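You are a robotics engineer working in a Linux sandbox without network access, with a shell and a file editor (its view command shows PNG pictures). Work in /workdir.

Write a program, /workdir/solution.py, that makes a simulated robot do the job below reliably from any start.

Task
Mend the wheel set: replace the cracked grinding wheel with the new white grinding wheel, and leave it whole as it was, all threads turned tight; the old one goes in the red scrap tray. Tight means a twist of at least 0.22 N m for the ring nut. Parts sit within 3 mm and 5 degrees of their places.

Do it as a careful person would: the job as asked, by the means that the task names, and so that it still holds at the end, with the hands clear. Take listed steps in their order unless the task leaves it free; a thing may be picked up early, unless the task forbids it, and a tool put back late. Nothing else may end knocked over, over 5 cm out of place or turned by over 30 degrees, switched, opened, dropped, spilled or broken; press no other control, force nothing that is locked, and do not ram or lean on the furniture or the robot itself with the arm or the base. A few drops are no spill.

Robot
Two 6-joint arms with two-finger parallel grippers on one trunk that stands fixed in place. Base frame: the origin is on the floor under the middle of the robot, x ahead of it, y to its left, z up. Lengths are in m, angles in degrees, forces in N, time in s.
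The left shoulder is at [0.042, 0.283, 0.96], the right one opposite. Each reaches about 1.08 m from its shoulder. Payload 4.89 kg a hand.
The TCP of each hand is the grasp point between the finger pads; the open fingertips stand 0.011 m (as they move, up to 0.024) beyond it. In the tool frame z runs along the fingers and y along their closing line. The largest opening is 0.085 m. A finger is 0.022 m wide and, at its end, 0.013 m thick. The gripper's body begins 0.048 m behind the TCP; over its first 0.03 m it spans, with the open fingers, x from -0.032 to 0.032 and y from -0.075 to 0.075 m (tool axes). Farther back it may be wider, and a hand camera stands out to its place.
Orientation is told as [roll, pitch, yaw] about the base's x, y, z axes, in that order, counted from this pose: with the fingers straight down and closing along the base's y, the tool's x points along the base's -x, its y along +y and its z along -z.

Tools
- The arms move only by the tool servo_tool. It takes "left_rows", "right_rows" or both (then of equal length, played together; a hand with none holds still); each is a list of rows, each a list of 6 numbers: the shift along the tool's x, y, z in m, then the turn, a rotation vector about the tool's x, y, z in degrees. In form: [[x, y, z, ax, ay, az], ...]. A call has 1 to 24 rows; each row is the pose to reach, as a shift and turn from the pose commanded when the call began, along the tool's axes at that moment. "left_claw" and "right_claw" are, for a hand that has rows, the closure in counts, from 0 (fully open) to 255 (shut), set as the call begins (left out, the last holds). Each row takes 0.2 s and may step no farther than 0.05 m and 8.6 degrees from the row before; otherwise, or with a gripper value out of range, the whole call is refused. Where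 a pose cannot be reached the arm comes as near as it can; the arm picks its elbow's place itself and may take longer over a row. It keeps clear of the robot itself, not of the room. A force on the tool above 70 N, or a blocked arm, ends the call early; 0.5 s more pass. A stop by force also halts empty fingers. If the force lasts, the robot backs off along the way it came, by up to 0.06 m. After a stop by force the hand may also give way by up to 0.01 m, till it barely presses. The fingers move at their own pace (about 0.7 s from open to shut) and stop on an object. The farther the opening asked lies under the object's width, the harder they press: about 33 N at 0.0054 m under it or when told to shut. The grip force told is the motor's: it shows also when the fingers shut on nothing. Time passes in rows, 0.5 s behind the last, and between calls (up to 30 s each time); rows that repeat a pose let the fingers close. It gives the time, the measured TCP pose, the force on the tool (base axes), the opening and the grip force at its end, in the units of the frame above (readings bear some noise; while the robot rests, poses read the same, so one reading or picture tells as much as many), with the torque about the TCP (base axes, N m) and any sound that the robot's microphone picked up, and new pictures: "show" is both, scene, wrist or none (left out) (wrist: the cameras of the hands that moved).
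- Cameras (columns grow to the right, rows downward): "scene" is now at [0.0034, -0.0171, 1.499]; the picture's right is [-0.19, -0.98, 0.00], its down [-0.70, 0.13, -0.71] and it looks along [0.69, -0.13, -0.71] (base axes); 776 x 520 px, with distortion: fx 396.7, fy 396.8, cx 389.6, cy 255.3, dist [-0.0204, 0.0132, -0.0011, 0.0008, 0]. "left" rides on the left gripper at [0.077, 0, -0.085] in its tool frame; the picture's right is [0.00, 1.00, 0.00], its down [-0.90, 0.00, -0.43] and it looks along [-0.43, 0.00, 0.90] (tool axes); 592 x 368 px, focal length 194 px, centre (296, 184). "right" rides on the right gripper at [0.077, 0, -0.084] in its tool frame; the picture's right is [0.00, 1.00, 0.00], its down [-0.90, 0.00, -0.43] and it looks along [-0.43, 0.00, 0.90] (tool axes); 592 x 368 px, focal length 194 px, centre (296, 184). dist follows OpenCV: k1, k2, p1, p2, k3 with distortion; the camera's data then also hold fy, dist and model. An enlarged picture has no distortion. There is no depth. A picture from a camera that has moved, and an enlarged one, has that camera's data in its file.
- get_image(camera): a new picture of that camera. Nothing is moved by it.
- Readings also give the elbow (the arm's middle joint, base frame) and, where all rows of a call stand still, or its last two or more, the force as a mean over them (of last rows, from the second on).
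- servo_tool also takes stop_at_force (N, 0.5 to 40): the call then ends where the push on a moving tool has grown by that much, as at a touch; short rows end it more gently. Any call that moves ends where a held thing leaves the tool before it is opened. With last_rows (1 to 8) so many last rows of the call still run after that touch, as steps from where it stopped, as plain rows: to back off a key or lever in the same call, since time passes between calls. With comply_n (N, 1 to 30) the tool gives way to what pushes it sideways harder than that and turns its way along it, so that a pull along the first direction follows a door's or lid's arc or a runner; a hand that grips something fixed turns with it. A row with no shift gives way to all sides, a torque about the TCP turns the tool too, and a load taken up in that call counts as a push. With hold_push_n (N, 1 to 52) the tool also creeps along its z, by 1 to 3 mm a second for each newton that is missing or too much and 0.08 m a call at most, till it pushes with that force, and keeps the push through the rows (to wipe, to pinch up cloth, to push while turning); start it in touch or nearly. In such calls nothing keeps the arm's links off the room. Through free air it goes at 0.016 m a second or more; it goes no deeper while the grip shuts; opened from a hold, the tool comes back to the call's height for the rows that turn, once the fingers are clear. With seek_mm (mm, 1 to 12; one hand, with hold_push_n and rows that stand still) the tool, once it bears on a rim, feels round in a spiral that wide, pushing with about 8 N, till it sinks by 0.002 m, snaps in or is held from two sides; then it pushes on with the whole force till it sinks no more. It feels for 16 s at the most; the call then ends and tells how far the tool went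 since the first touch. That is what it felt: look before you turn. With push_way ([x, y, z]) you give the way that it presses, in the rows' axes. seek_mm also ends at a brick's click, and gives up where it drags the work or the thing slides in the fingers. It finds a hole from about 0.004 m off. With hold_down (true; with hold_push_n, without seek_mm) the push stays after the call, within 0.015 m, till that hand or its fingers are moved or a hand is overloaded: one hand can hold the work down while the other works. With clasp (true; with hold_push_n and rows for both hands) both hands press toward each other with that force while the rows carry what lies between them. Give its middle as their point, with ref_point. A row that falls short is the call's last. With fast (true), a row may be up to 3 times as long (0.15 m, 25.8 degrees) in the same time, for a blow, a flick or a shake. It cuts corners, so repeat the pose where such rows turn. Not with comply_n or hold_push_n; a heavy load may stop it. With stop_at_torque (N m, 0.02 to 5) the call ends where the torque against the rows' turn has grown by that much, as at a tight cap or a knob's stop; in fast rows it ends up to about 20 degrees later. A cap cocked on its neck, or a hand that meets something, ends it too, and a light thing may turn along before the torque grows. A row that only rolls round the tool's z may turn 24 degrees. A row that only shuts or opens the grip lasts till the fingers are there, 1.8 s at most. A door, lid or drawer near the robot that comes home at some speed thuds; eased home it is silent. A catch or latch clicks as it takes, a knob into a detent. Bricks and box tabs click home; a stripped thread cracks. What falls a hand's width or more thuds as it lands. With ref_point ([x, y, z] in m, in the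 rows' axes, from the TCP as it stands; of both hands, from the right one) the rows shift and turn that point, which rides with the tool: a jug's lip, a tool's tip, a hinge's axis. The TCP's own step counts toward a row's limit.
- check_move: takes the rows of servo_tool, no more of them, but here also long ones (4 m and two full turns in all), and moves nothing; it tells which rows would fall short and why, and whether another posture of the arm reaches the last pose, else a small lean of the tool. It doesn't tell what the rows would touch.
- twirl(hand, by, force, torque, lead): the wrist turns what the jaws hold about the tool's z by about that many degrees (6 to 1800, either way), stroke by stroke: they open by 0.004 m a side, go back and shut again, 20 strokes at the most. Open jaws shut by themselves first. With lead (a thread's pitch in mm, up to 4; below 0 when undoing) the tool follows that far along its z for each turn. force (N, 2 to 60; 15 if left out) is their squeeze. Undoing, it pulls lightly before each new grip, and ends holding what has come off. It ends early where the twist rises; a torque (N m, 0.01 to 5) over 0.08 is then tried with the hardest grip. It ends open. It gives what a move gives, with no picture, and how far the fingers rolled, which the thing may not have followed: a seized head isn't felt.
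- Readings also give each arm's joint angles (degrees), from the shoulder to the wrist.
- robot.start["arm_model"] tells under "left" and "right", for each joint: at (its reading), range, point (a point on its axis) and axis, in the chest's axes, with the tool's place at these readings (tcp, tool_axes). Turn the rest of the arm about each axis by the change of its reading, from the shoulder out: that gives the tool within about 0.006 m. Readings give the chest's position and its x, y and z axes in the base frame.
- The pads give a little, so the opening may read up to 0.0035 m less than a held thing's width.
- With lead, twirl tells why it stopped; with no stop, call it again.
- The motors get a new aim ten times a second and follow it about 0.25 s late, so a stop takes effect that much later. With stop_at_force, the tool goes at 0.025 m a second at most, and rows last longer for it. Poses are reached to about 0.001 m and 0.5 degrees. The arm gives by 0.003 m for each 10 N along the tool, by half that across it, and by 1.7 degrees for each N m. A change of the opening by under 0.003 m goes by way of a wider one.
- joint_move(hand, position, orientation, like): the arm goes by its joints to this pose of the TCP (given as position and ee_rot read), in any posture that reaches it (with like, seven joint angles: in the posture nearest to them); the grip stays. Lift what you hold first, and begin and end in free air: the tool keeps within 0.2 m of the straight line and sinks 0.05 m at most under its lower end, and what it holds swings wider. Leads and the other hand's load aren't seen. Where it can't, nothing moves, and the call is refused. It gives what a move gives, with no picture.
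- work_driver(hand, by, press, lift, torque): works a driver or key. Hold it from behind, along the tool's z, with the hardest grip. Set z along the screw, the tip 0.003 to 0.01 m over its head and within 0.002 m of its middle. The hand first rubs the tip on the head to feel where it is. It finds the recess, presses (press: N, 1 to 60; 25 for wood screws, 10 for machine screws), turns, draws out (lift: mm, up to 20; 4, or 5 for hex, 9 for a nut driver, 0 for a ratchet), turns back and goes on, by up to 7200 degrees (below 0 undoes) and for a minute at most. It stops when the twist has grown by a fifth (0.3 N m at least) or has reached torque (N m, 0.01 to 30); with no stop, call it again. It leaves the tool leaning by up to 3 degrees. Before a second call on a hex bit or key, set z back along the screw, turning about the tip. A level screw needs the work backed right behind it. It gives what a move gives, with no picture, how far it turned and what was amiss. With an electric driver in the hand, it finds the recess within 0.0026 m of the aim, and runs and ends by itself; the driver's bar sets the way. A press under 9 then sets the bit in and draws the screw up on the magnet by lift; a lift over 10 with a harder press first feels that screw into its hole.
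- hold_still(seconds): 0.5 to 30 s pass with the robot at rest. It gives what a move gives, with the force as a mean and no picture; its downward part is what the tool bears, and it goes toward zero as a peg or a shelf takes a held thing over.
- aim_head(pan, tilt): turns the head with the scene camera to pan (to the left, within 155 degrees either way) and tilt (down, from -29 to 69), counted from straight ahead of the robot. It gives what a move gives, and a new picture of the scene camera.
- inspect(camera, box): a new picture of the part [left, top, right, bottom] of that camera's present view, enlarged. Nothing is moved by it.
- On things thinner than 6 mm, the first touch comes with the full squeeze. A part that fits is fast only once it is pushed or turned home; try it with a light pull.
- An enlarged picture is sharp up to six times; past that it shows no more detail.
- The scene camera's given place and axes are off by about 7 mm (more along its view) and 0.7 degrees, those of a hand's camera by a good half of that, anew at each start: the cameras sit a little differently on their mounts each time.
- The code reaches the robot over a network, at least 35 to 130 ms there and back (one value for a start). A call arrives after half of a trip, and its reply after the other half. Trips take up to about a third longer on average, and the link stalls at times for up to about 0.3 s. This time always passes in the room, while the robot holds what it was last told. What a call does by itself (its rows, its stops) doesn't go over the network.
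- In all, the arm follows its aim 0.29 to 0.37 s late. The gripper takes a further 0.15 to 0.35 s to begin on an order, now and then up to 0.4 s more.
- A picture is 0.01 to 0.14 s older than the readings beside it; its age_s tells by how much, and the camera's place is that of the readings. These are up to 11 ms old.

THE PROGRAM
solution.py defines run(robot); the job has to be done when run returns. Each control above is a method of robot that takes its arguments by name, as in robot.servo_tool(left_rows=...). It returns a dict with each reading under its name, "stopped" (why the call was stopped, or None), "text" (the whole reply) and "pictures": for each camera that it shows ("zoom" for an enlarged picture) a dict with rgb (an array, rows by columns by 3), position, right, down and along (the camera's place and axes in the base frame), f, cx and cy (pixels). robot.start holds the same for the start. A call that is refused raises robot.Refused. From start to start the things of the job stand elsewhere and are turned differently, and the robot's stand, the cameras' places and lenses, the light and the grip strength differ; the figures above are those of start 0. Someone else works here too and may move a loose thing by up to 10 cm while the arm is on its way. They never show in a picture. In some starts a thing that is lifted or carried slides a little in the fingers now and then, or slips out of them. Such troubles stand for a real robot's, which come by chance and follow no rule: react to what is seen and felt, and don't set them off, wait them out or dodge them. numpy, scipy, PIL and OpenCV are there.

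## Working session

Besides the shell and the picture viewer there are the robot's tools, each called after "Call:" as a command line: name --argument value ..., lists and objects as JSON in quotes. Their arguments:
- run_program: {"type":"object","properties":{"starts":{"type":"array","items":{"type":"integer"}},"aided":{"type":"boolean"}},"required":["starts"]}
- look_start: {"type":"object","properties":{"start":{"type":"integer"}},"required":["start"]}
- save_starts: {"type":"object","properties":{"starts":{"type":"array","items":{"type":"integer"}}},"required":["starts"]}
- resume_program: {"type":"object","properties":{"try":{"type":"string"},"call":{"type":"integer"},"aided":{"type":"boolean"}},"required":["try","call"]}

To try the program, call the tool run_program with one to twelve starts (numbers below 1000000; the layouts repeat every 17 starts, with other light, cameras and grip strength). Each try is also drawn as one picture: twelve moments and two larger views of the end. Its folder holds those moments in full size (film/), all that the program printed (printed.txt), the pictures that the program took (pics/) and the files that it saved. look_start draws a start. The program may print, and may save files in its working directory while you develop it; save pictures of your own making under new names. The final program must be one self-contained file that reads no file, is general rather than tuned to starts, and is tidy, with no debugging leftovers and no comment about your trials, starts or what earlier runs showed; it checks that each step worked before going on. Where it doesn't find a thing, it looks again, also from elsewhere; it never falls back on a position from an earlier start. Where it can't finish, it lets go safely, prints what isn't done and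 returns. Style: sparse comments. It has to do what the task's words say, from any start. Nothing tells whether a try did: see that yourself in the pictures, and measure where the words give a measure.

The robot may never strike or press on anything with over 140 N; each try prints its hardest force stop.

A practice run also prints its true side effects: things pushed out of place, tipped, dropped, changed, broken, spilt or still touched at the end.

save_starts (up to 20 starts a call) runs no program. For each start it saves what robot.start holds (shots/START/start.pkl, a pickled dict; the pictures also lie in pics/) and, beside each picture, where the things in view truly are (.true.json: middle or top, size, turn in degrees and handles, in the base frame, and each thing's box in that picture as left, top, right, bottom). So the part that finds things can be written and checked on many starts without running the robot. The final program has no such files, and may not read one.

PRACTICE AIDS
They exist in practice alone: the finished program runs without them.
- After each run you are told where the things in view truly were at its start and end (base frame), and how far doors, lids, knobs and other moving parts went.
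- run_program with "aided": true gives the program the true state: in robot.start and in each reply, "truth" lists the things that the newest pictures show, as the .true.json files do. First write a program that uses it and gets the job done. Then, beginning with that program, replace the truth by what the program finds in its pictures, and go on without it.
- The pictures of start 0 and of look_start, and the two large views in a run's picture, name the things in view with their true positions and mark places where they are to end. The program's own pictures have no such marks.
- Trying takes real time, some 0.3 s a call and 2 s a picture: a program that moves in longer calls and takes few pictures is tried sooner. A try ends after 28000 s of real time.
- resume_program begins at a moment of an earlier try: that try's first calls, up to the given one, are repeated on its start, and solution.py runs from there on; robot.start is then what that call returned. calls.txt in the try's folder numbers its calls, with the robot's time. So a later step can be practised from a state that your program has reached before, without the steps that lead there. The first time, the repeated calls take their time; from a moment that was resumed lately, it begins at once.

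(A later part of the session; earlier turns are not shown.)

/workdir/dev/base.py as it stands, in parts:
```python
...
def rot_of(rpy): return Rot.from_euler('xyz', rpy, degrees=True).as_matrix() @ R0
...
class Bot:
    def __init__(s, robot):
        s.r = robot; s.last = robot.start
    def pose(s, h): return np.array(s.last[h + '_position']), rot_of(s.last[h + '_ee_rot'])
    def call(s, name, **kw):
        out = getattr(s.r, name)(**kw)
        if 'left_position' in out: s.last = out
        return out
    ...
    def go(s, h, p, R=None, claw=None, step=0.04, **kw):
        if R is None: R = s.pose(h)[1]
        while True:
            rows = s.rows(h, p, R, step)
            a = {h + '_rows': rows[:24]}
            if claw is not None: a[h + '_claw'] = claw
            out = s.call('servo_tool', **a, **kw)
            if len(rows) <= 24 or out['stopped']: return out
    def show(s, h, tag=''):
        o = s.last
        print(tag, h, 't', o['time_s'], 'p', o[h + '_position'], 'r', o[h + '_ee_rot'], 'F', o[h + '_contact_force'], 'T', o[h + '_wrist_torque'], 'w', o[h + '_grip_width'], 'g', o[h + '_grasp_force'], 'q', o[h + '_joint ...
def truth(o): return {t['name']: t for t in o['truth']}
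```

View /workdir/pics/a.png

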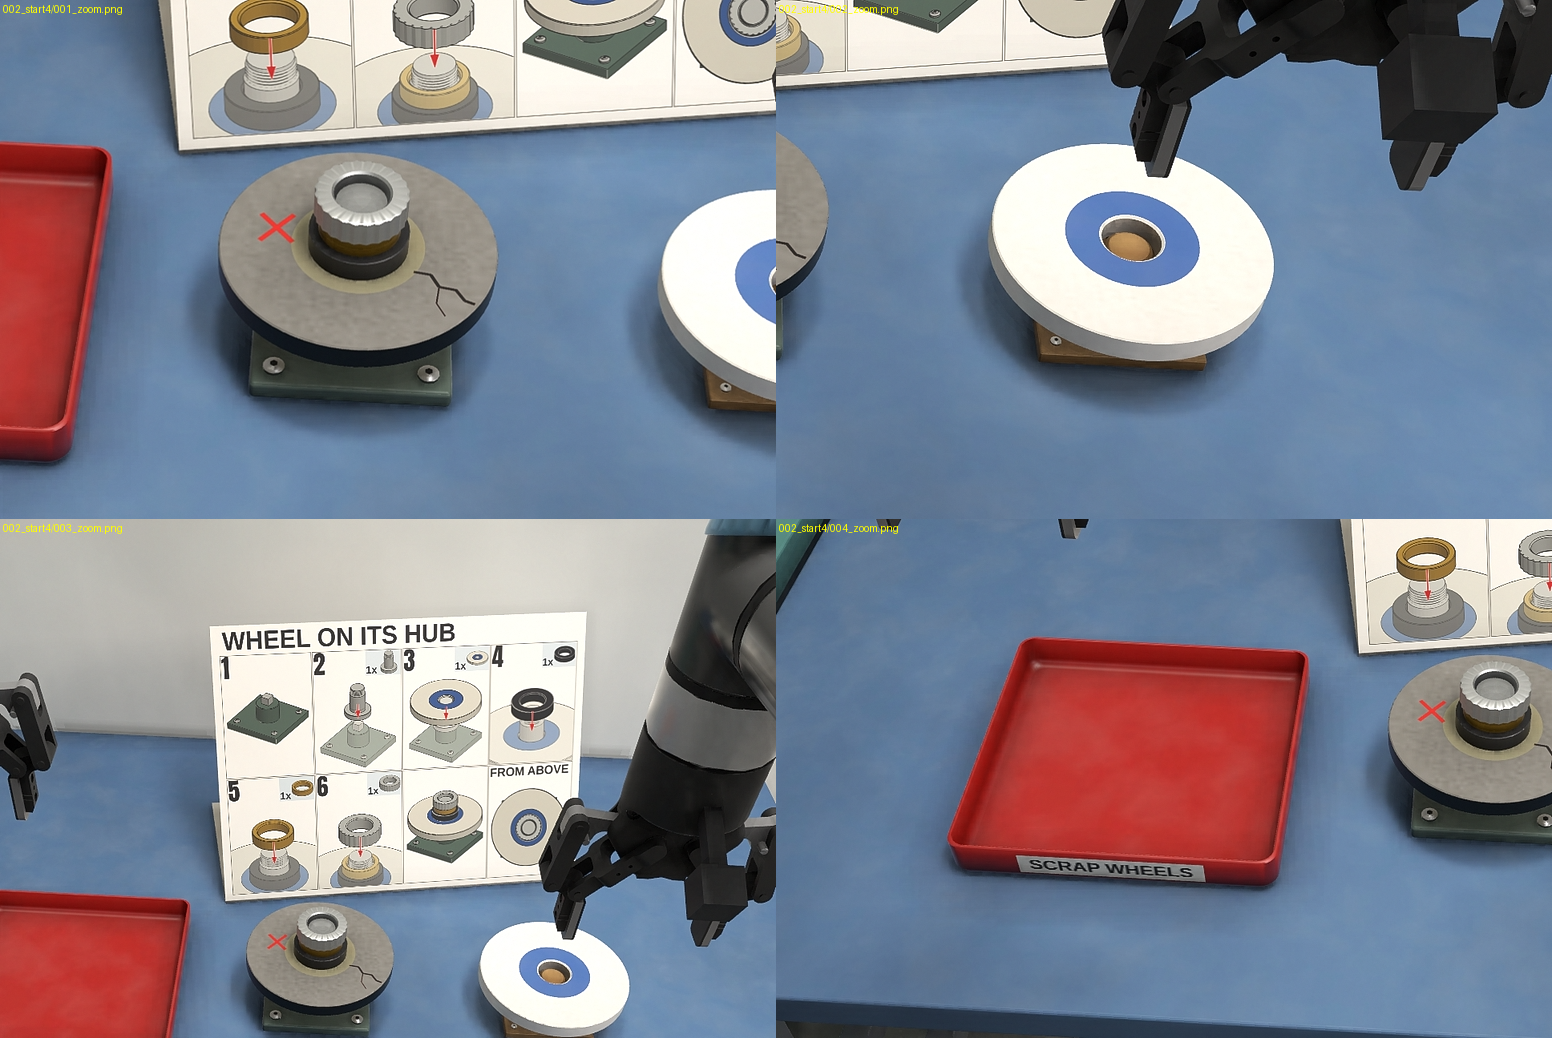

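View /workdir/pics/b.png

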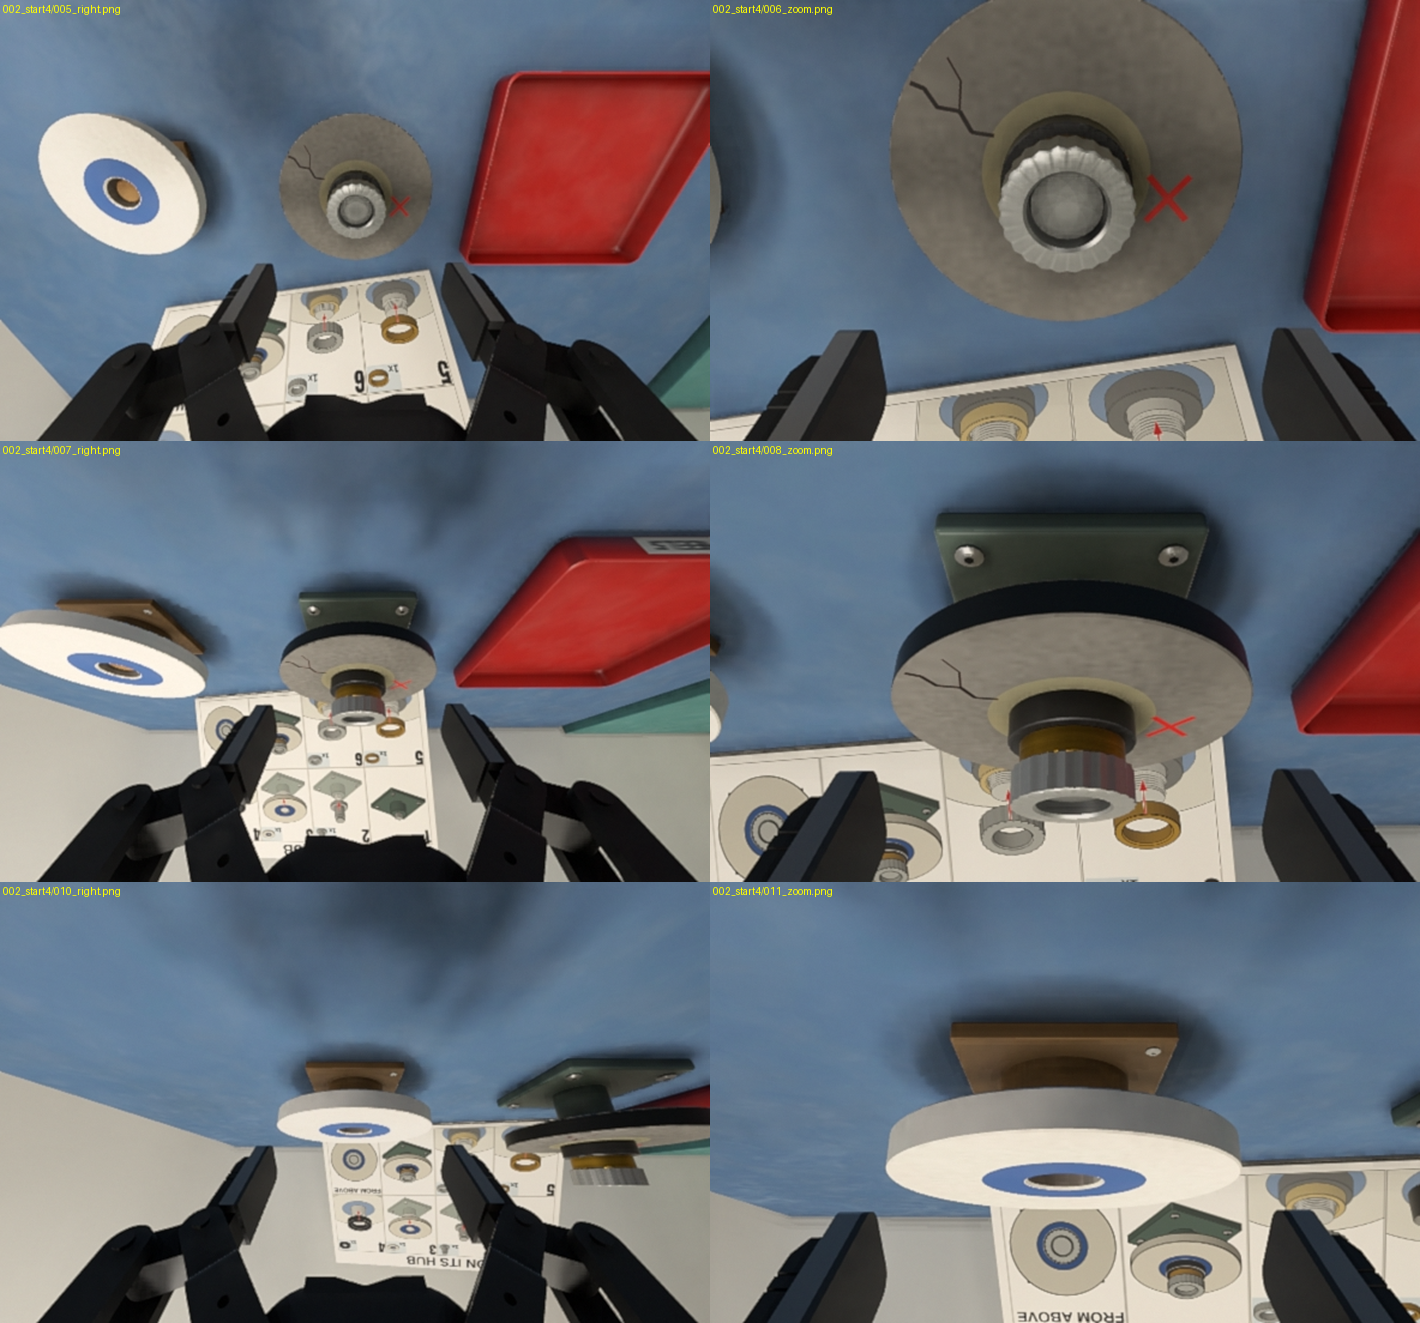

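View /workdir/runs/002_start4/film.png

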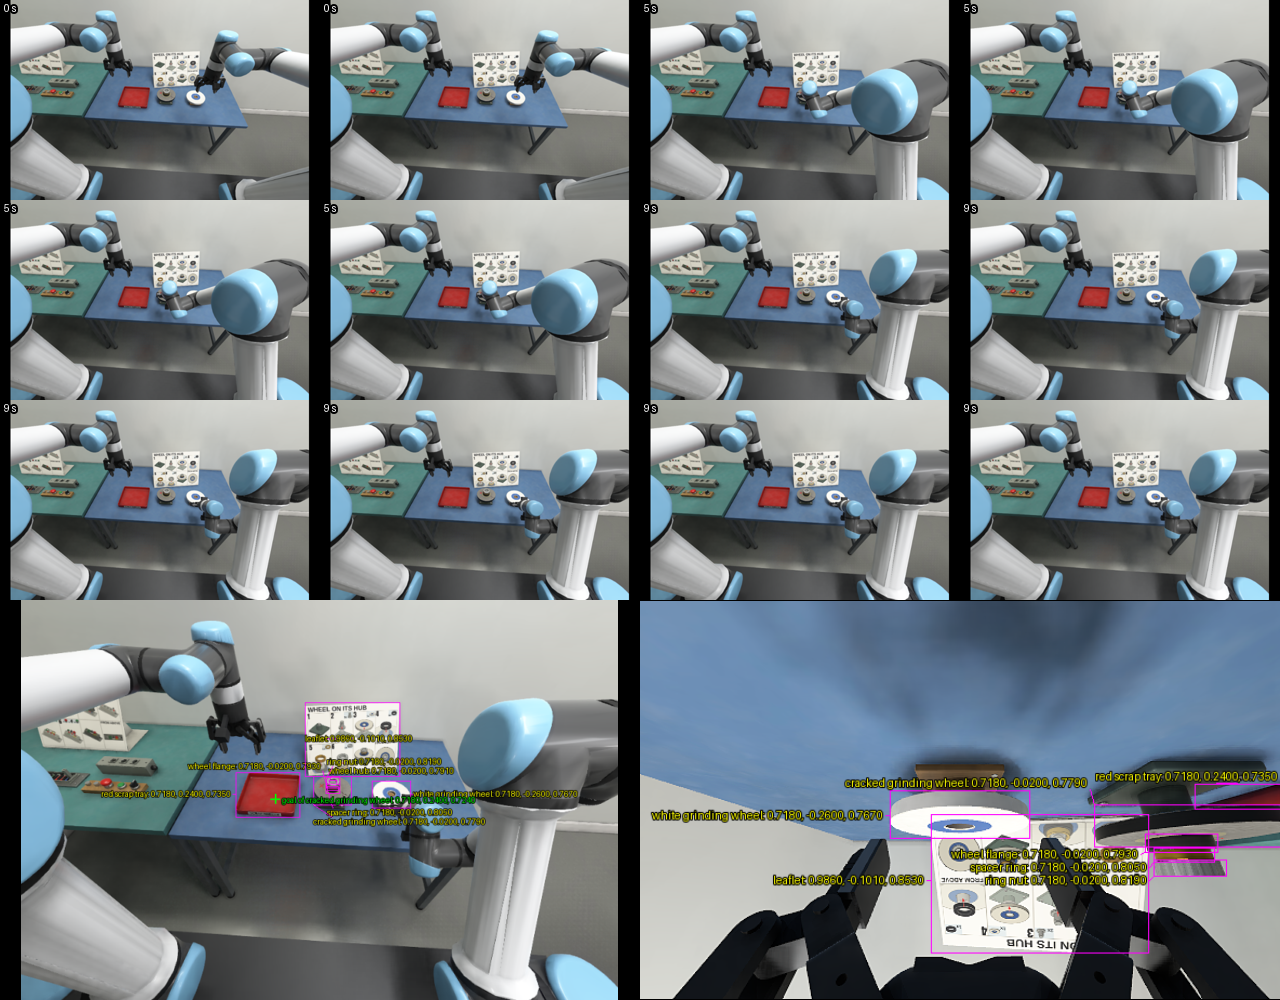

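```bash
cd /workdir; cat >> dev/base.py <<'EOF'
def tip(w): return np.sqrt(0.05705**2 - (w / 2 - 0.005)**2) - 0.032
def claw_of(w): return int(np.clip(round(255 * (1 - w / 0.085)), 0, 255))
def fine(b, h, p, R, n=3, **kw):
    for i in range(n):
        o = b.go(h, p, R, **kw)
        e = np.linalg.norm(b.pose(h)[0] - p)
        if e < 0.0003 or o['stopped']: break
    return o
def still(b, h, claw, n=1, **kw):
    return b.call('servo_tool', **{h + '_rows': [[0.0] * 6] * n, h + '_claw': claw}, **kw)
def tr(robot, names=None, cam='scene'):
    o = robot.get_image(camera=cam)
    for t in o['truth']:
        if 'centre' in t and (names is None or any(n in t['name'] for n in names)): print('   T', t['name'], t['centre'], t['yaw'], t['tilt'], t['foot_top_z'])
EOF
cat dev/base.py > solution.py; cat >> solution.py <<'EOF'
def run(robot):
    b = Bot(robot); h = 'right'
    c = np.array([0.718, -0.02, 0.0]); Z = np.array([0, 0, 1.0]); D = rot_of([0, 0, 0])
    for i in range(4):
        b.go(h, c + Z * 0.88, D); b.show(h, 'above')
    b.call('hold_still', seconds=1.0); b.show(h, 'still')
    for cl in (40, 80, 120, 160, 200, 240, 255, 50):
        still(b, h, cl); b.show(h, 'claw %d' % cl)
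    fine(b, h, c + Z * (0.8125 + tip(0.05)), D); b.show(h, 'at nut')
    o = still(b, h, 115, show='wrist'); b.show(h, 'gripped')
    o = b.call('twirl', hand=h, by=-360, force=20, lead=-2.0); print(o['text']); tr(robot, ['nut', 'hub'], h)
    o = b.call('twirl', hand=h, by=-360, force=20, lead=-2.0); print(o['text']); tr(robot, ['nut', 'hub'], h)
EOF
```

```text
(no output)
```

Call:
run_program --starts '[4]' --aided true

```text
start 4: the program ran to its end; ended at 108 s after 21 calls; force stops 0; side effects: none; picture: runs/003_start4/film.png
truly, at the start (base frame, m): wheel hub middle [0.718, -0.02, 0.791], turned -90.0 degrees; white grinding wheel middle [0.718, -0.26, 0.767], turned -90.0 degrees; wheel flange middle [0.718, -0.02, 0.793], turned -90.0 degrees; spacer ring middle [0.718, -0.02, 0.805], turned -90.0 degrees; ring nut middle [0.718, -0.02, 0.819], turned -90.0 degrees; cracked grinding wheel middle [0.718, -0.02, 0.779], turned -90.0 degrees; wheel scrap top [0.718, 0.24, 0.724], turned -90.0 degrees; red scrap tray middle [0.718, 0.24, 0.735], turned -90.0 degrees
truly, at the end (base frame, m): wheel hub middle [0.718, -0.02, 0.791], turned -87.0 degrees; white grinding wheel middle [0.718, -0.26, 0.767], turned -90.0 degrees; wheel flange middle [0.718, -0.02, 0.793], turned -87.0 degrees; spacer ring middle [0.718, -0.02, 0.805], turned -87.0 degrees; ring nut middle [0.718, -0.02, 0.823], turned -90.0 degrees; cracked grinding wheel middle [0.718, -0.02, 0.779], turned -87.0 degrees; wheel scrap top [0.718, 0.24, 0.724], turned -90.0 degrees; leaflet middle [0.986, -0.101, 0.853], turned -80.0 degrees; red scrap tray middle [0.718, 0.24, 0.735], turned -90.0 degrees
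27.5 q [21.3, 43.8, 0.0, 67.9, 111.8, 90.0, 21.3] stop None
claw 50 right t 17.2 p [0.7179, -0.0202, 0.8793] r [0.0, 0.0, 0.0] F [0.0, -0.3, 0.2] T [0.0, 0.01, 0.01] w 0.0679 g 0.1 q [21.3, 43.8, 0.0, 67.9, 111.8, 90.0, 21.3] stop None
at nut right t 20.0 p [0.7182, -0.02, 0.8334] r [0.0, 0.0, 0.0] F [0.1, 0.1, -0.1] T [0.01, -0.01, 0.0] w 0.0679 g 0.0 q [21.3, 46.6, 0.0, 70.2, 116.8, 90.0, 21.3] stop None
gripped right t 21.5 p [0.7182, -0.02, 0.8335] r [0.0, 0.0, 0.0] F [-0.4, -2.4, 0.5] T [0.0, 0.0, 0.01] w 0.0497 g 16.7 q [21.3, 46.6, 0.0, 70.2, 116.8, 90.0, 21.3] stop None
time_s: 68.2
left_position: [0.5652, 0.2498, 1.0725]
left_ee_rot: [0.0, 0.0, 0.0]
left_contact_force: [0.3, 0.0, -1.0]
left_mean force: [0.1, 0.09, 0.02]
left_wrist_torque: [0.02, 0.01, 0.01]
left_grip_width: 0.0849
left_grasp_force: 0.0
left_joint angles: [4.1, 4.1, 0.0, 96.1, 100.2, 90.0, 4.1]
left_elbow: [0.0903, 0.4118, 1.3824]
right_position: [0.718, -0.0201, 0.8352]
right_ee_rot: [0.2, 0.0, -1.1]
right_contact_force: [0.1, -0.1, 0.1]
right_mean force: [-0.13, 0.14, 0.15]
right_wrist_torque: [-0.03, -0.04, 0.02]
right_grip_width: 0.0745
right_grasp_force: 0.0
right_joint angles: [21.2, 46.4, 0.0, 70.3, 116.8, 89.8, 22.3]
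right_elbow: [0.3471, -0.3002, 1.2512]
chest position: [0.0001, -0.0002, 0.9599]
chest axes: [[1.0, 0.0, 0.0], [0.0, 1.0, 0.0], [0.0, 0.0, 1.0]]
head pan, tilt: [3.2, 46.2]
fingers rolled: -360.0
strokes: 5
   T wheel hub [0.718, -0.02, 0.791] -87.0 0 [0.762, 0.82]
   T ring nut [0.718, -0.02, 0.821] -90.0 0 [0.813, 0.828]
time_s: 108.3
left_position: [0.5652, 0.2498, 1.0725]
left_ee_rot: [0.0, 0.0, 0.0]
left_contact_force: [-0.3, 0.4, 0.2]
left_mean force: [0.0, 0.06, 0.03]
left_wrist_torque: [0.0, 0.01, -0.03]
left_grip_width: 0.0849
left_grasp_force: 0.0
left_joint angles: [4.1, 4.1, 0.0, 96.1, 100.2, 90.0, 4.1]
left_elbow: [0.0903, 0.4118, 1.3824]
right_position: [0.7182, -0.0202, 0.838]
right_ee_rot: [0.8, -0.1, -0.9]
right_contact_force: [0.0, 0.7, 0.1]
right_mean force: [0.04, -0.07, 0.1]
right_wrist_torque: [-0.02, 0.0, 0.04]
right_grip_width: 0.0745
right_grasp_force: 0.0
right_joint angles: [21.0, 46.0, 0.0, 70.6, 117.0, 89.3, 22.0]
right_elbow: [0.3408, -0.3063, 1.2575]
chest position: [0.0001, -0.0002, 0.9599]
chest axes: [[1.0, 0.0, 0.0], [0.0, 1.0, 0.0], [0.0, 0.0, 1.0]]
head pan, tilt: [3.2, 46.2]
fingers rolled: -360.0
strokes: 4
   T wheel hub [0.718, -0.02, 0.791] -87.0 0 [0.762, 0.82]
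   T ring nut [0.718, -0.02, 0.823] -90.0 0 [0.815, 0.83]
```

```bash
cd /workdir; head -18 runs/003_start4/printed.txt; cat runs/003_start4/calls.txt
```

```text
above right t 2.5 p [0.718, -0.0183, 0.8815] r [-0.1, 0.1, 0.0] F [-0.5, 0.4, 0.5] T [0.0, -0.04, 0.01] w 0.0852 g 0.0 q [21.4, 43.9, 0.0, 67.4, 111.1, 90.1, 21.4] stop None
above right t 3.4 p [0.7182, -0.0211, 0.8802] r [0.0, 0.0, 0.0] F [0.0, 0.0, 0.4] T [0.02, -0.01, 0.0] w 0.0852 g 0.0 q [21.2, 43.7, 0.0, 68.0, 111.7, 90.0, 21.2] stop None
above right t 4.3 p [0.7179, -0.0201, 0.8793] r [0.0, 0.0, 0.0] F [-0.3, 0.9, -0.6] T [-0.02, -0.04, -0.02] w 0.0852 g 0.0 q [21.3, 43.8, 0.0, 67.9, 111.8, 90.0, 21.3] stop None
above right t 5.2 p [0.7179, -0.0202, 0.8793] r [0.0, 0.0, 0.0] F [-0.1, 0.4, 0.4] T [0.01, 0.03, -0.04] w 0.0852 g 0.0 q [21.3, 43.8, 0.0, 67.9, 111.8, 90.0, 21.3] stop None
still right t 6.8 p [0.7179, -0.0202, 0.8793] r [0.0, 0.0, 0.0] F [-0.9, -1.4, 0.6] T [0.0, -0.02, 0.0] w 0.0852 g 0.0 q [21.3, 43.8, 0.0, 67.9, 111.8, 90.0, 21.3] stop None
claw 40 right t 8.0 p [0.7179, -0.0202, 0.8793] r [0.0, 0.0, 0.0] F [-0.6, 0.5, 0.1] T [0.04, -0.01, 0.01] w 0.0723 g 0.1 q [21.3, 43.8, 0.0, 67.9, 111.8, 90.0, 21.3] stop None
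claw 80 right t 9.3 p [0.7179, -0.0202, 0.8793] r [0.0, 0.0, 0.0] F [-0.2, -0.5, 0.7] T [-0.02, 0.01, 0.01] w 0.0582 g 0.0 q [21.3, 43.8, 0.0, 67.9, 111.8, 90.0, 21.3] stop None
claw 120 right t 10.6 p [0.7179, -0.0202, 0.8793] r [0.0, 0.0, 0.0] F [0.1, 0.9, 0.1] T [0.0, -0.01, 0.0] w 0.045 g 0.0 q [21.3, 43.8, 0.0, 67.9, 111.8, 90.0, 21.3] stop None
claw 160 right t 11.7 p [0.7179, -0.0202, 0.8793] r [0.0, 0.0, 0.0] F [1.0, -0.6, -0.1] T [-0.03, 0.01, -0.01] w 0.0324 g 0.1 q [21.3, 43.8, 0.0, 67.9, 111.8, 90.0, 21.3] stop None
claw 200 right t 12.9 p [0.7179, -0.0202, 0.8793] r [0.0, 0.0, 0.0] F [0.5, 0.5, -0.4] T [0.03, 0.0, 0.0] w 0.0182 g 0.1 q [21.3, 43.8, 0.0, 67.9, 111.8, 90.0, 21.3] stop None
claw 240 right t 14.2 p [0.7179, -0.0202, 0.8793] r [0.0, 0.0, 0.0] F [0.6, 0.1, 0.7] T [-0.03, 0.03, -0.04] w 0.0043 g 0.1 q [21.3, 43.8, 0.0, 67.9, 111.8, 90.0, 21.3] stop None
claw 255 right t 15.5 p [0.7179, -0.0202, 0.8793] r [0.0, 0.0, 0.0] F [0.3, 0.0, -0.3] T [0.02, -0.01, 0.01] w 0.0 g 27.5 q [21.3, 43.8, 0.0, 67.9, 111.8, 90.0, 21.3] stop None
claw 50 right t 17.2 p [0.7179, -0.0202, 0.8793] r [0.0, 0.0, 0.0] F [0.0, -0.3, 0.2] T [0.0, 0.01, 0.01] w 0.0679 g 0.1 q [21.3, 43.8, 0.0, 67.9, 111.8, 90.0, 21.3] stop None
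at nut right t 20.0 p [0.7182, -0.02, 0.8334] r [0.0, 0.0, 0.0] F [0.1, 0.1, -0.1] T [0.01, -0.01, 0.0] w 0.0679 g 0.0 q [21.3, 46.6, 0.0, 70.2, 116.8, 90.0, 21.3] stop None
gripped right t 21.5 p [0.7182, -0.02, 0.8335] r [0.0, 0.0, 0.0] F [-0.4, -2.4, 0.5] T [0.0, 0.0, 0.01] w 0.0497 g 16.7 q [21.3, 46.6, 0.0, 70.2, 116.8, 90.0, 21.3] stop None
time_s: 68.2
left_position: [0.5652, 0.2498, 1.0725]
left_ee_rot: [0.0, 0.0, 0.0]
1 2.5 s servo_tool
2 3.4 s servo_tool
3 4.3 s servo_tool
4 5.2 s servo_tool
5 6.8 s hold_still
6 8.0 s servo_tool
7 9.3 s servo_tool
8 10.6 s servo_tool
9 11.7 s servo_tool
10 12.9 s servo_tool
11 14.2 s servo_tool
12 15.5 s servo_tool
13 17.2 s servo_tool
14 18.2 s servo_tool
15 19.1 s servo_tool
16 20.0 s servo_tool
17 21.5 s servo_tool
18 68.2 s twirl
19 68.3 s get_image
20 108.3 s twirl
21 108.3 s get_image
```

```bash
cd /workdir; cat >> dev/base.py <<'EOF'
def extra(o):
    print('   X', {k: v for k, v in o.items() if not k.startswith(('left_', 'right_', 'chest', 'head')) and k not in ('text', 'pictures', 'truth', 'arm_model')}, [l for l in o['text'].split('\n') if not l.startswith(('left_', 'right_', 'chest', 'head', 'time_s'))])
Z = np.array([0, 0, 1.0]); D = rot_of([0, 0, 0])
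EOF
cat dev/base.py > solution.py; cat >> solution.py <<'EOF'
def run(robot):
    b = Bot(robot); h = 'right'
    c = np.array([0.718, -0.02, 0.0])
    b.last = robot.hold_still(seconds=0.5)
    o = b.call('twirl', hand=h, by=-1500, force=20, lead=-2.0); b.show(h); extra(o); tr(robot, ['nut', 'hub'], h)
    p, R = b.pose(h)
    o = b.go(h, p + Z * 0.04, R, step=0.005, stop_at_force=6); b.show(h, 'lift'); extra(o); tr(robot, ['nut', 'hub'], h)
    robot.inspect(camera=h, box=[196, 130, 396, 290])
    spots = [c + [-0.15, -0.09, 0], c + [-0.15, 0, 0], c + [-0.15, 0.09, 0]]
    def park(s, zb, w):
        b.go(h, s + Z * 0.88, D)
        b.go(h, s + Z * (0.72 + tip(w) + 0.012), D)
        o = b.go(h, s + Z * (0.72 + tip(w) - 0.004), D, step=0.002, stop_at_force=3); b.show(h, 'down'); extra(o)
        still(b, h, 40); b.go(h, s + Z * 0.88, D); tr(robot, ['nut', 'spacer', 'flange'], h)
    park(spots[0], 0, 0.05)
    for s, zb, w in ((spots[1], 0.8, 0.044), (spots[2], 0.787, 0.054)):
        b.go(h, c + Z * 0.88, D); robot.inspect(camera=h, box=[226, 130, 366, 250])
        fine(b, h, c + Z * (zb + 0.002 + tip(w)), D); b.show(h, 'at')
        still(b, h, claw_of(w - 0.006)); b.show(h, 'gripped')
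        p, R = b.pose(h)
        o = b.go(h, p + Z * 0.045, R, step=0.005, stop_at_force=6); b.show(h, 'lift'); extra(o); tr(robot, ['spacer', 'flange', 'hub'], h)
        b.call('hold_still', seconds=2); print(b.last['right_mean force'])
        park(s, zb, w)
    b.go(h, c + Z * 0.88, D); robot.inspect(camera=h, box=[226, 130, 366, 250])
    b.go(h, c + [-0.07, 0, 0.85], rot_of([0, -35, 0])); robot.inspect(camera=h, box=[226, 150, 366, 270])
    b.go(h, c + [-0.15, -0.25, 0.98], D)
    tr(robot)
EOF
```

```text
(no output)
```

Call:
resume_program --try "003_start4" --call 20 --aided true

```text
start 4: the program ran to its end; ended at 239 s after 48 calls; force stops 0; side effects: none; picture: runs/004_start4/film.png
truly, at the start (base frame, m): wheel hub middle [0.718, -0.02, 0.791], turned -90.0 degrees; white grinding wheel middle [0.718, -0.26, 0.767], turned -90.0 degrees; wheel flange middle [0.718, -0.02, 0.793], turned -90.0 degrees; spacer ring middle [0.718, -0.02, 0.805], turned -90.0 degrees; ring nut middle [0.718, -0.02, 0.819], turned -90.0 degrees; cracked grinding wheel middle [0.718, -0.02, 0.779], turned -90.0 degrees; wheel scrap top [0.718, 0.24, 0.724], turned -90.0 degrees; red scrap tray middle [0.718, 0.24, 0.735], turned -90.0 degrees
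truly, at the end (base frame, m): wheel hub middle [0.718, -0.02, 0.791], turned -90.0 degrees; white grinding wheel middle [0.718, -0.26, 0.767], turned -90.0 degrees; wheel flange middle [0.719, -0.02, 0.793], turned -175.0 degrees; spacer ring middle [0.718, -0.02, 0.805], turned -151.0 degrees; ring nut middle [0.718, -0.02, 0.826], turned 76.0 degrees; cracked grinding wheel middle [0.718, -0.02, 0.779], turned -92.0 degrees; wheel scrap top [0.718, 0.24, 0.724], turned -90.0 degrees; red scrap tray middle [0.718, 0.24, 0.735], turned -90.0 degrees
  X {'stopped': "stopped in row 4 (right hand): the force on the tool changed by as much as was asked; the commanded pose now lies on the row's line, as far along as the tool got", 'time_s': 221.5, "right joints allow a turn about the tool's z of": [150.0, -190.0], 'stopped in row 4 (right hand)': "the force on the tool changed by as much as was asked; the commanded pose now lies on the row's line, as far along as the tool got"} ["right joints allow a turn about the tool's z of: [150.0, -190.0]", "stopped in row 4 (right hand): the force on the tool changed by as much as was asked; the commanded pose now lies on the row's line, as far along as the tool got"]
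   T wheel hub [0.718, -0.02, 0.791] -90.0 0 [0.762, 0.82]
   T wheel flange [0.718, -0.019, 0.801] -91.0 0 [0.794, 0.807]
   T spacer ring [0.718, -0.02, 0.813] -91.0 0 [0.807, 0.818]
[-1.94, -1.19, -2.13]
down right t 229.6 p [0.5684, 0.0715, 0.7412] r [0.1, 0.1, 0.0] F [0.7, 0.0, -0.1] T [-0.02, 0.0, -0.02] w 0.0488 g 0.2 q [33.0, 46.6, 0.0, 86.7, 133.3, 89.8, 33.0] stop stopped in row 9 (right hand): the force on the tool changed by as much as was asked; the commanded pose now lies on the row's line, as far along as the tool got
   X {'stopped': "stopped in row 9 (right hand): the force on the tool changed by as much as was asked; the commanded pose now lies on the row's line, as far along as the tool got", 'time_s': 229.6, "right joints allow a turn about the tool's z of": [140.0, -200.0], 'stopped in row 9 (right hand)': "the force on the tool changed by as much as was asked; the commanded pose now lies on the row's line, as far along as the tool got"} ["right joints allow a turn about the tool's z of: [140.0, -200.0]", "stopped in row 9 (right hand): the force on the tool changed by as much as was asked; the commanded pose now lies on the row's line, as far along as the tool got"]
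   T wheel flange [0.719, -0.02, 0.793] -175.0 0 [0.787, 0.8]
   T spacer ring [0.718, -0.02, 0.805] -151.0 0 [0.8, 0.811]
   T ring nut [0.718, -0.02, 0.826] 76.0 0 [0.818, 0.833]
   T wheel hub [0.718, -0.02, 0.791] -90.0 0 [0.762, 0.82]
   T white grinding wheel [0.718, -0.26, 0.767] -90.0 0 [0.76, 0.775]
   T wheel flange [0.719, -0.02, 0.793] -175.0 0 [0.787, 0.8]
   T spacer ring [0.718, -0.02, 0.805] -151.0 0 [0.8, 0.811]
   T ring nut [0.718, -0.02, 0.826] 76.0 0 [0.818, 0.833]
   T cracked grinding wheel [0.718, -0.02, 0.779] -92.0 0 [0.772, 0.787]
   T red scrap tray [0.718, 0.24, 0.735] -90.0 0 [0.72, 0.75]
```

```bash
cd /workdir; cut -c1-260 runs/004_start4/printed.txt | sed 's/q \[[^]]*\]//' ; cat runs/004_start4/calls.txt | sed -n 18,30p
```

```text
 right t 180.2 p [0.7179, -0.0202, 0.844] r [-0.1, 0.1, 168.2] F [-0.7, -0.1, 0.4] T [-0.04, 0.0, 0.02] w 0.0743 g 0.1  stop None
   X {'stopped': None, 'time_s': 180.2, 'fingers rolled': -890.0, 'strokes': 6} ['fingers rolled: -890.0', 'strokes: 6']
   T wheel hub [0.718, -0.02, 0.791] -87.0 0 [0.762, 0.82]
   T ring nut [0.718, -0.02, 0.826] 78.0 0 [0.818, 0.833]
lift right t 182.8 p [0.7176, -0.0207, 0.8846] r [-0.1, 0.1, 168.2] F [-0.5, -0.2, 0.7] T [0.05, 0.03, 0.0] w 0.0743 g 0.1  stop None
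   X {'stopped': None, 'time_s': 182.8, "right joints allow a turn about the tool's z of": [320.0, -20.0]} ["right joints allow a turn about the tool's z of: [320.0, -20.0]"]
   T wheel hub [0.718, -0.02, 0.791] -87.0 0 [0.762, 0.82]
   T ring nut [0.718, -0.02, 0.826] 78.0 0 [0.818, 0.833]
down right t 193.4 p [0.5672, -0.1114, 0.7369] r [-0.1, 0.0, 0.2] F [-0.3, 0.5, 0.5] T [-0.02, -0.01, -0.01] w 0.0743 g 0.0  stop None
   X {'stopped': None, 'time_s': 193.4, "right joints allow a turn about the tool's z of": [150.0, -190.0]} ["right joints allow a turn about the tool's z of: [150.0, -190.0]"]
   T wheel flange [0.718, -0.02, 0.793] -87.0 0 [0.787, 0.8]
   T spacer ring [0.718, -0.02, 0.805] -87.0 0 [0.8, 0.811]
   T ring nut [0.718, -0.02, 0.826] 78.0 0 [0.818, 0.833]
at right t 200.3 p [0.718, -0.02, 0.8245] r [0.1, 0.0, -0.1] F [0.0, -0.2, 0.2] T [0.0, -0.03, 0.06] w 0.0716 g 0.1  stop None
gripped right t 201.8 p [0.718, -0.02, 0.8246] r [0.1, 0.0, -0.1] F [0.0, 0.0, -0.6] T [-0.04, 0.0, -0.01] w 0.0483 g 31.3  stop None
lift right t 202.9 p [0.7181, -0.0201, 0.8247] r [0.0, 0.1, -0.1] F [0.9, 0.6, -0.5] T [-0.06, 0.04, 0.0] w 0.0483 g 30.4  stop stopped in row 2 (right hand): the force on the tool changed by as much as was asked; th
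   X {'stopped': "stopped in row 2 (right hand): the force on the tool changed by as much as was asked; the commanded pose now lies on the row's line, as far along as the tool got", 'time_s': 202.9, "right joints allow a turn about the tool's z of": [150.0, -1
   T wheel hub [0.718, -0.02, 0.791] -88.0 0 [0.762, 0.82]
   T wheel flange [0.718, -0.02, 0.793] -88.0 0 [0.787, 0.8]
   T spacer ring [0.718, -0.02, 0.805] -88.0 0 [0.8, 0.811]
[1.11, 1.34, -0.06]
down right t 210.8 p [0.5675, -0.0185, 0.7427] r [-0.2, 0.1, -0.2] F [0.1, -0.2, 0.3] T [0.01, -0.02, 0.02] w 0.0384 g 0.2  stop stopped in row 9 (right hand): the force on the tool changed by as much as was asked; t
   X {'stopped': "stopped in row 9 (right hand): the force on the tool changed by as much as was asked; the commanded pose now lies on the row's line, as far along as the tool got", 'time_s': 210.8, "right joints allow a turn about the tool's z of": [140.0, -2
   T wheel flange [0.718, -0.02, 0.793] -91.0 0 [0.787, 0.8]
   T spacer ring [0.718, -0.02, 0.805] -91.0 0 [0.8, 0.811]
   T ring nut [0.718, -0.02, 0.826] 76.0 0 [0.818, 0.833]
at right t 218.3 p [0.7189, -0.0195, 0.809] r [0.4, -0.1, -0.1] F [0.7, -0.3, -0.2] T [0.0, -0.02, 0.03] w 0.0714 g 0.1  stop None
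gripped right t 220.1 p [0.7189, -0.0197, 0.8091] r [0.3, -0.1, -0.1] F [-0.7, -1.0, 0.1] T [-0.05, -0.01, -0.02] w 0.0538 g 32.5  stop None
lift right t 221.5 p [0.7187, -0.0194, 0.8165] r [0.3, -0.1, -0.1] F [0.2, -1.6, -2.1] T [0.0, 0.01, 0.0] w 0.0538 g 32.7  stop stopped in row 4 (right hand): the force on the tool changed by as much as was asked; th
   X {'stopped': "stopped in row 4 (right hand): the force on the tool changed by as much as was asked; the commanded pose now lies on the row's line, as far along as the tool got", 'time_s': 221.5, "right joints allow a turn about the tool's z of": [150.0, -1
   T wheel hub [0.718, -0.02, 0.791] -90.0 0 [0.762, 0.82]
   T wheel flange [0.718, -0.019, 0.801] -91.0 0 [0.794, 0.807]
   T spacer ring [0.718, -0.02, 0.813] -91.0 0 [0.807, 0.818]
[-1.94, -1.19, -2.13]
down right t 229.6 p [0.5684, 0.0715, 0.7412] r [0.1, 0.1, 0.0] F [0.7, 0.0, -0.1] T [-0.02, 0.0, -0.02] w 0.0488 g 0.2  stop stopped in row 9 (right hand): the force on the tool changed by as much as was asked; the 
   X {'stopped': "stopped in row 9 (right hand): the force on the tool changed by as much as was asked; the commanded pose now lies on the row's line, as far along as the tool got", 'time_s': 229.6, "right joints allow a turn about the tool's z of": [140.0, -2
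   T wheel flange [0.719, -0.02, 0.793] -175.0 0 [0.787, 0.8]
   T spacer ring [0.718, -0.02, 0.805] -151.0 0 [0.8, 0.811]
   T ring nut [0.718, -0.02, 0.826] 76.0 0 [0.818, 0.833]
   T wheel hub [0.718, -0.02, 0.791] -90.0 0 [0.762, 0.82]
   T white grinding wheel [0.718, -0.26, 0.767] -90.0 0 [0.76, 0.775]
   T wheel flange [0.719, -0.02, 0.793] -175.0 0 [0.787, 0.8]
   T spacer ring [0.718, -0.02, 0.805] -151.0 0 [0.8, 0.811]
   T ring nut [0.718, -0.02, 0.826] 76.0 0 [0.818, 0.833]
   T cracked grinding wheel [0.718, -0.02, 0.779] -92.0 0 [0.772, 0.787]
   T red scrap tray [0.718, 0.24, 0.735] -90.0 0 [0.72, 0.75]
18 68.0 s twirl
19 68.0 s get_image
20 107.0 s twirl
21 108.2 s hold_still
22 180.2 s twirl
23 180.3 s get_image
24 182.8 s servo_tool
25 182.9 s get_image
26 183.1 s inspect
27 188.6 s servo_tool
28 189.4 s servo_tool
29 190.9 s servo_tool
30 193.4 s servo_tool
```

```bash
cd /workdir; python3 - <<'EOF'
s=open('dev/base.py').read()
s=s.replace(""", 'q', o[h + '_joint angles'], 'stop', o['stopped'])""",""", 'q', o[h + '_joint angles'] if s.q else '', 'stop', (o['stopped'] or '')[:110])""").replace("s.r = robot;","s.r = robot; s.q = False;")
s=s[:s.index('def extra')]+'''def extra(o):
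    print('   X', [l[:260] for l in o['text'].split('\\n') if not l.startswith(('left', 'right', 'chest', 'head', 'time_s'))])
Z = np.array([0, 0, 1.0]); D = rot_of([0, 0, 0])
'''
open('dev/base.py','w').write(s)
EOF
cat dev/base.py > solution.py; cat >> solution.py <<'EOF'
def run(robot):
    b = Bot(robot); h = 'right'
    c = np.array([0.718, -0.02, 0.0])
    b.last = robot.hold_still(seconds=0.5)
    for i in range(8):
        o = b.call('twirl', hand=h, by=-200, force=20, lead=-2.0); b.show(h); extra(o); tr(robot, ['nut', 'hub'], h)
        if o['right_grip_width'] < 0.055: break
    p, R = b.pose(h)
    o = b.go(h, p + Z * 0.04, R, step=0.005, stop_at_force=6); b.show(h, 'lift'); extra(o); tr(robot, ['nut', 'hub'], h)
EOF
```

```text
(no output)
```

Call:
resume_program --try "004_start4" --call 22 --aided true

```text
start 4: the program ran to its end; ended at 355 s after 13 calls; force stops 0; side effects: wheel nut is still touched; picture: runs/005_start4/film.png
truly, at the start (base frame, m): wheel hub middle [0.718, -0.02, 0.791], turned -90.0 degrees; white grinding wheel middle [0.718, -0.26, 0.767], turned -90.0 degrees; wheel flange middle [0.718, -0.02, 0.793], turned -90.0 degrees; spacer ring middle [0.718, -0.02, 0.805], turned -90.0 degrees; ring nut middle [0.718, -0.02, 0.819], turned -90.0 degrees; cracked grinding wheel middle [0.718, -0.02, 0.779], turned -90.0 degrees; wheel scrap top [0.718, 0.24, 0.724], turned -90.0 degrees; red scrap tray middle [0.718, 0.24, 0.735], turned -90.0 degrees
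truly, at the end (base frame, m): wheel hub middle [0.718, -0.02, 0.791], turned -87.0 degrees; white grinding wheel middle [0.718, -0.26, 0.767], turned -90.0 degrees; wheel flange middle [0.718, -0.02, 0.793], turned -80.0 degrees; spacer ring middle [0.718, -0.02, 0.805], turned -80.0 degrees; ring nut middle [0.718, -0.02, 0.872], turned -96.0 degrees; cracked grinding wheel middle [0.718, -0.02, 0.779], turned -81.0 degrees; wheel scrap top [0.718, 0.24, 0.724], turned -90.0 degrees; leaflet middle [0.986, -0.101, 0.853], turned -80.0 degrees; red scrap tray middle [0.718, 0.24, 0.735], turned -90.0 degrees
 right t 231.5 p [0.718, -0.0203, 0.8465] r [0.6, 0.1, 6.0] F [-0.7, -0.1, 0.4] T [-0.04, 0.0, 0.02] w 0.0747 g 0.1 q  stop 
   X ['fingers rolled: -199.0', 'strokes: 4']
   T wheel hub [0.718, -0.02, 0.791] -87.0 0 [0.762, 0.82]
   T ring nut [0.718, -0.02, 0.826] 82.0 0 [0.818, 0.833]
 right t 265.0 p [0.7186, -0.0197, 0.8482] r [0.3, -0.1, 27.5] F [0.9, 0.2, -0.6] T [-0.01, 0.04, 0.04] w 0.072 g 0.0 q  stop 
   X ['fingers rolled: -200.0', 'strokes: 4']
   T wheel hub [0.718, -0.02, 0.791] -87.0 0 [0.762, 0.82]
   T ring nut [0.718, -0.02, 0.826] 82.0 0 [0.818, 0.833]
 right t 299.1 p [0.7176, -0.0204, 0.8497] r [0.4, 0.0, 43.9] F [0.1, 0.4, -0.6] T [-0.02, 0.0, 0.02] w 0.0737 g 0.1 q  stop 
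   X ['fingers rolled: -200.0', 'strokes: 4']
   T wheel hub [0.718, -0.02, 0.791] -87.0 0 [0.762, 0.82]
   T ring nut [0.718, -0.02, 0.826] 82.0 0 [0.818, 0.833]
 right t 343.2 p [0.7182, -0.0197, 0.8515] r [0.5, 0.2, 21.9] F [0.0, -0.9, -0.8] T [0.02, 0.0, -0.02] w 0.0742 g 0.0 q  stop 
   X ['fingers rolled: -200.0', 'strokes: 5']
   T wheel hub [0.718, -0.02, 0.791] -87.0 0 [0.762, 0.82]
   T ring nut [0.718, -0.02, 0.826] 114.0 0 [0.818, 0.833]
 right t 352.3 p [0.718, -0.0188, 0.8561] r [-0.1, -0.4, 171.8] F [0.3, -0.2, -1.6] T [0.01, 0.01, -0.01] w 0.0503 g 33.5 q  stop it has come off its thread and is still held
   X ['fingers rolled: -150.0', 'strokes: 2', 'stopped: it has come off its thread and is still held']
   T wheel hub [0.718, -0.02, 0.791] -87.0 0 [0.762, 0.82]
   T ring nut [0.718, -0.019, 0.831] -96.0 1 [0.823, 0.839]
lift right t 354.9 p [0.7182, -0.0202, 0.8975] r [-0.1, -0.4, 171.8] F [-0.1, 0.0, -1.1] T [0.0, -0.01, -0.02] w 0.0503 g 33.3 q  stop 
   X []
   T wheel hub [0.718, -0.02, 0.791] -87.0 0 [0.762, 0.82]
   T ring nut [0.718, -0.02, 0.872] -96.0 1 [0.864, 0.88]
```

```bash
cd /workdir; cut -c1-300 runs/005_start4/printed.txt
```

```text
 right t 231.5 p [0.718, -0.0203, 0.8465] r [0.6, 0.1, 6.0] F [-0.7, -0.1, 0.4] T [-0.04, 0.0, 0.02] w 0.0747 g 0.1 q  stop 
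   X ['fingers rolled: -199.0', 'strokes: 4']
   T wheel hub [0.718, -0.02, 0.791] -87.0 0 [0.762, 0.82]
   T ring nut [0.718, -0.02, 0.826] 82.0 0 [0.818, 0.833]
 right t 265.0 p [0.7186, -0.0197, 0.8482] r [0.3, -0.1, 27.5] F [0.9, 0.2, -0.6] T [-0.01, 0.04, 0.04] w 0.072 g 0.0 q  stop 
   X ['fingers rolled: -200.0', 'strokes: 4']
   T wheel hub [0.718, -0.02, 0.791] -87.0 0 [0.762, 0.82]
   T ring nut [0.718, -0.02, 0.826] 82.0 0 [0.818, 0.833]
 right t 299.1 p [0.7176, -0.0204, 0.8497] r [0.4, 0.0, 43.9] F [0.1, 0.4, -0.6] T [-0.02, 0.0, 0.02] w 0.0737 g 0.1 q  stop 
   X ['fingers rolled: -200.0', 'strokes: 4']
   T wheel hub [0.718, -0.02, 0.791] -87.0 0 [0.762, 0.82]
   T ring nut [0.718, -0.02, 0.826] 82.0 0 [0.818, 0.833]
 right t 343.2 p [0.7182, -0.0197, 0.8515] r [0.5, 0.2, 21.9] F [0.0, -0.9, -0.8] T [0.02, 0.0, -0.02] w 0.0742 g 0.0 q  stop 
   X ['fingers rolled: -200.0', 'strokes: 5']
   T wheel hub [0.718, -0.02, 0.791] -87.0 0 [0.762, 0.82]
   T ring nut [0.718, -0.02, 0.826] 114.0 0 [0.818, 0.833]
 right t 352.3 p [0.718, -0.0188, 0.8561] r [-0.1, -0.4, 171.8] F [0.3, -0.2, -1.6] T [0.01, 0.01, -0.01] w 0.0503 g 33.5 q  stop it has come off its thread and is still held
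   X ['fingers rolled: -150.0', 'strokes: 2', 'stopped: it has come off its thread and is still held']
   T wheel hub [0.718, -0.02, 0.791] -87.0 0 [0.762, 0.82]
   T ring nut [0.718, -0.019, 0.831] -96.0 1 [0.823, 0.839]
lift right t 354.9 p [0.7182, -0.0202, 0.8975] r [-0.1, -0.4, 171.8] F [-0.1, 0.0, -1.1] T [0.0, -0.01, -0.02] w 0.0503 g 33.3 q  stop 
   X []
   T wheel hub [0.718, -0.02, 0.791] -87.0 0 [0.762, 0.82]
   T ring nut [0.718, -0.02, 0.872] -96.0 1 [0.864, 0.88]
```

```bash
cd /workdir; cat dev/base.py > solution.py; cat >> solution.py <<'EOF'
def run(robot):
    b = Bot(robot); h = 'right'
    c = np.array([0.718, -0.02, 0.0])
    b.go(h, c + Z * 0.88, D, claw=50)
    z = 0.8125 + tip(0.05)
    for k in range(7):
        R = rot_of([0, 0, -100])
        b.go(h, c + Z * z, R); fine(b, h, c + Z * z, R); b.show(h, 'at')
        still(b, h, 140); b.show(h, 'grip')
        for i in range(5):
            rows = [[0, 0, -0.002 * a / 360, 0, 0, -a] for a in (24, 48, 48, 48)]
            o = b.call('servo_tool', right_rows=rows, show='wrist'); z += 0.002 * 48 / 360
            t = truth(o)
            print(k, i, o['right_position'], o['right_ee_rot'], o.get('right_mean force'), o['right_wrist_torque'], o['right_grip_width'], [(t[n]['yaw'], t[n]['foot_top_z'][0], t[n]['tilt']) for n in ('ring nut', 'wheel hub') if n in t], o['stopped'])
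            extra(o) if 'sound' in o['text'] or 'heard' in o['text'] else 0
        o = b.call('servo_tool', right_rows=[[0, 0, -0.001, 0, 0, 0], [0, 0, -0.002, 0, 0, 0], [0, 0, -0.002, 0, 0, 0], [0, 0, -0.002, 0, 0, 0]], show='wrist'); t = truth(o)
        print('pull', o['right_position'], o.get('right_mean force'), [(t[n]['yaw'], t[n]['foot_top_z'][0], t[n]['tilt']) for n in ('ring nut', 'wheel hub') if n in t])
        o = b.call('servo_tool', right_rows=[[0, 0, 0.002, 0, 0, 0]])
        still(b, h, 70); tr(robot, ['nut'], h)
EOF
```

```text
(no output)
```

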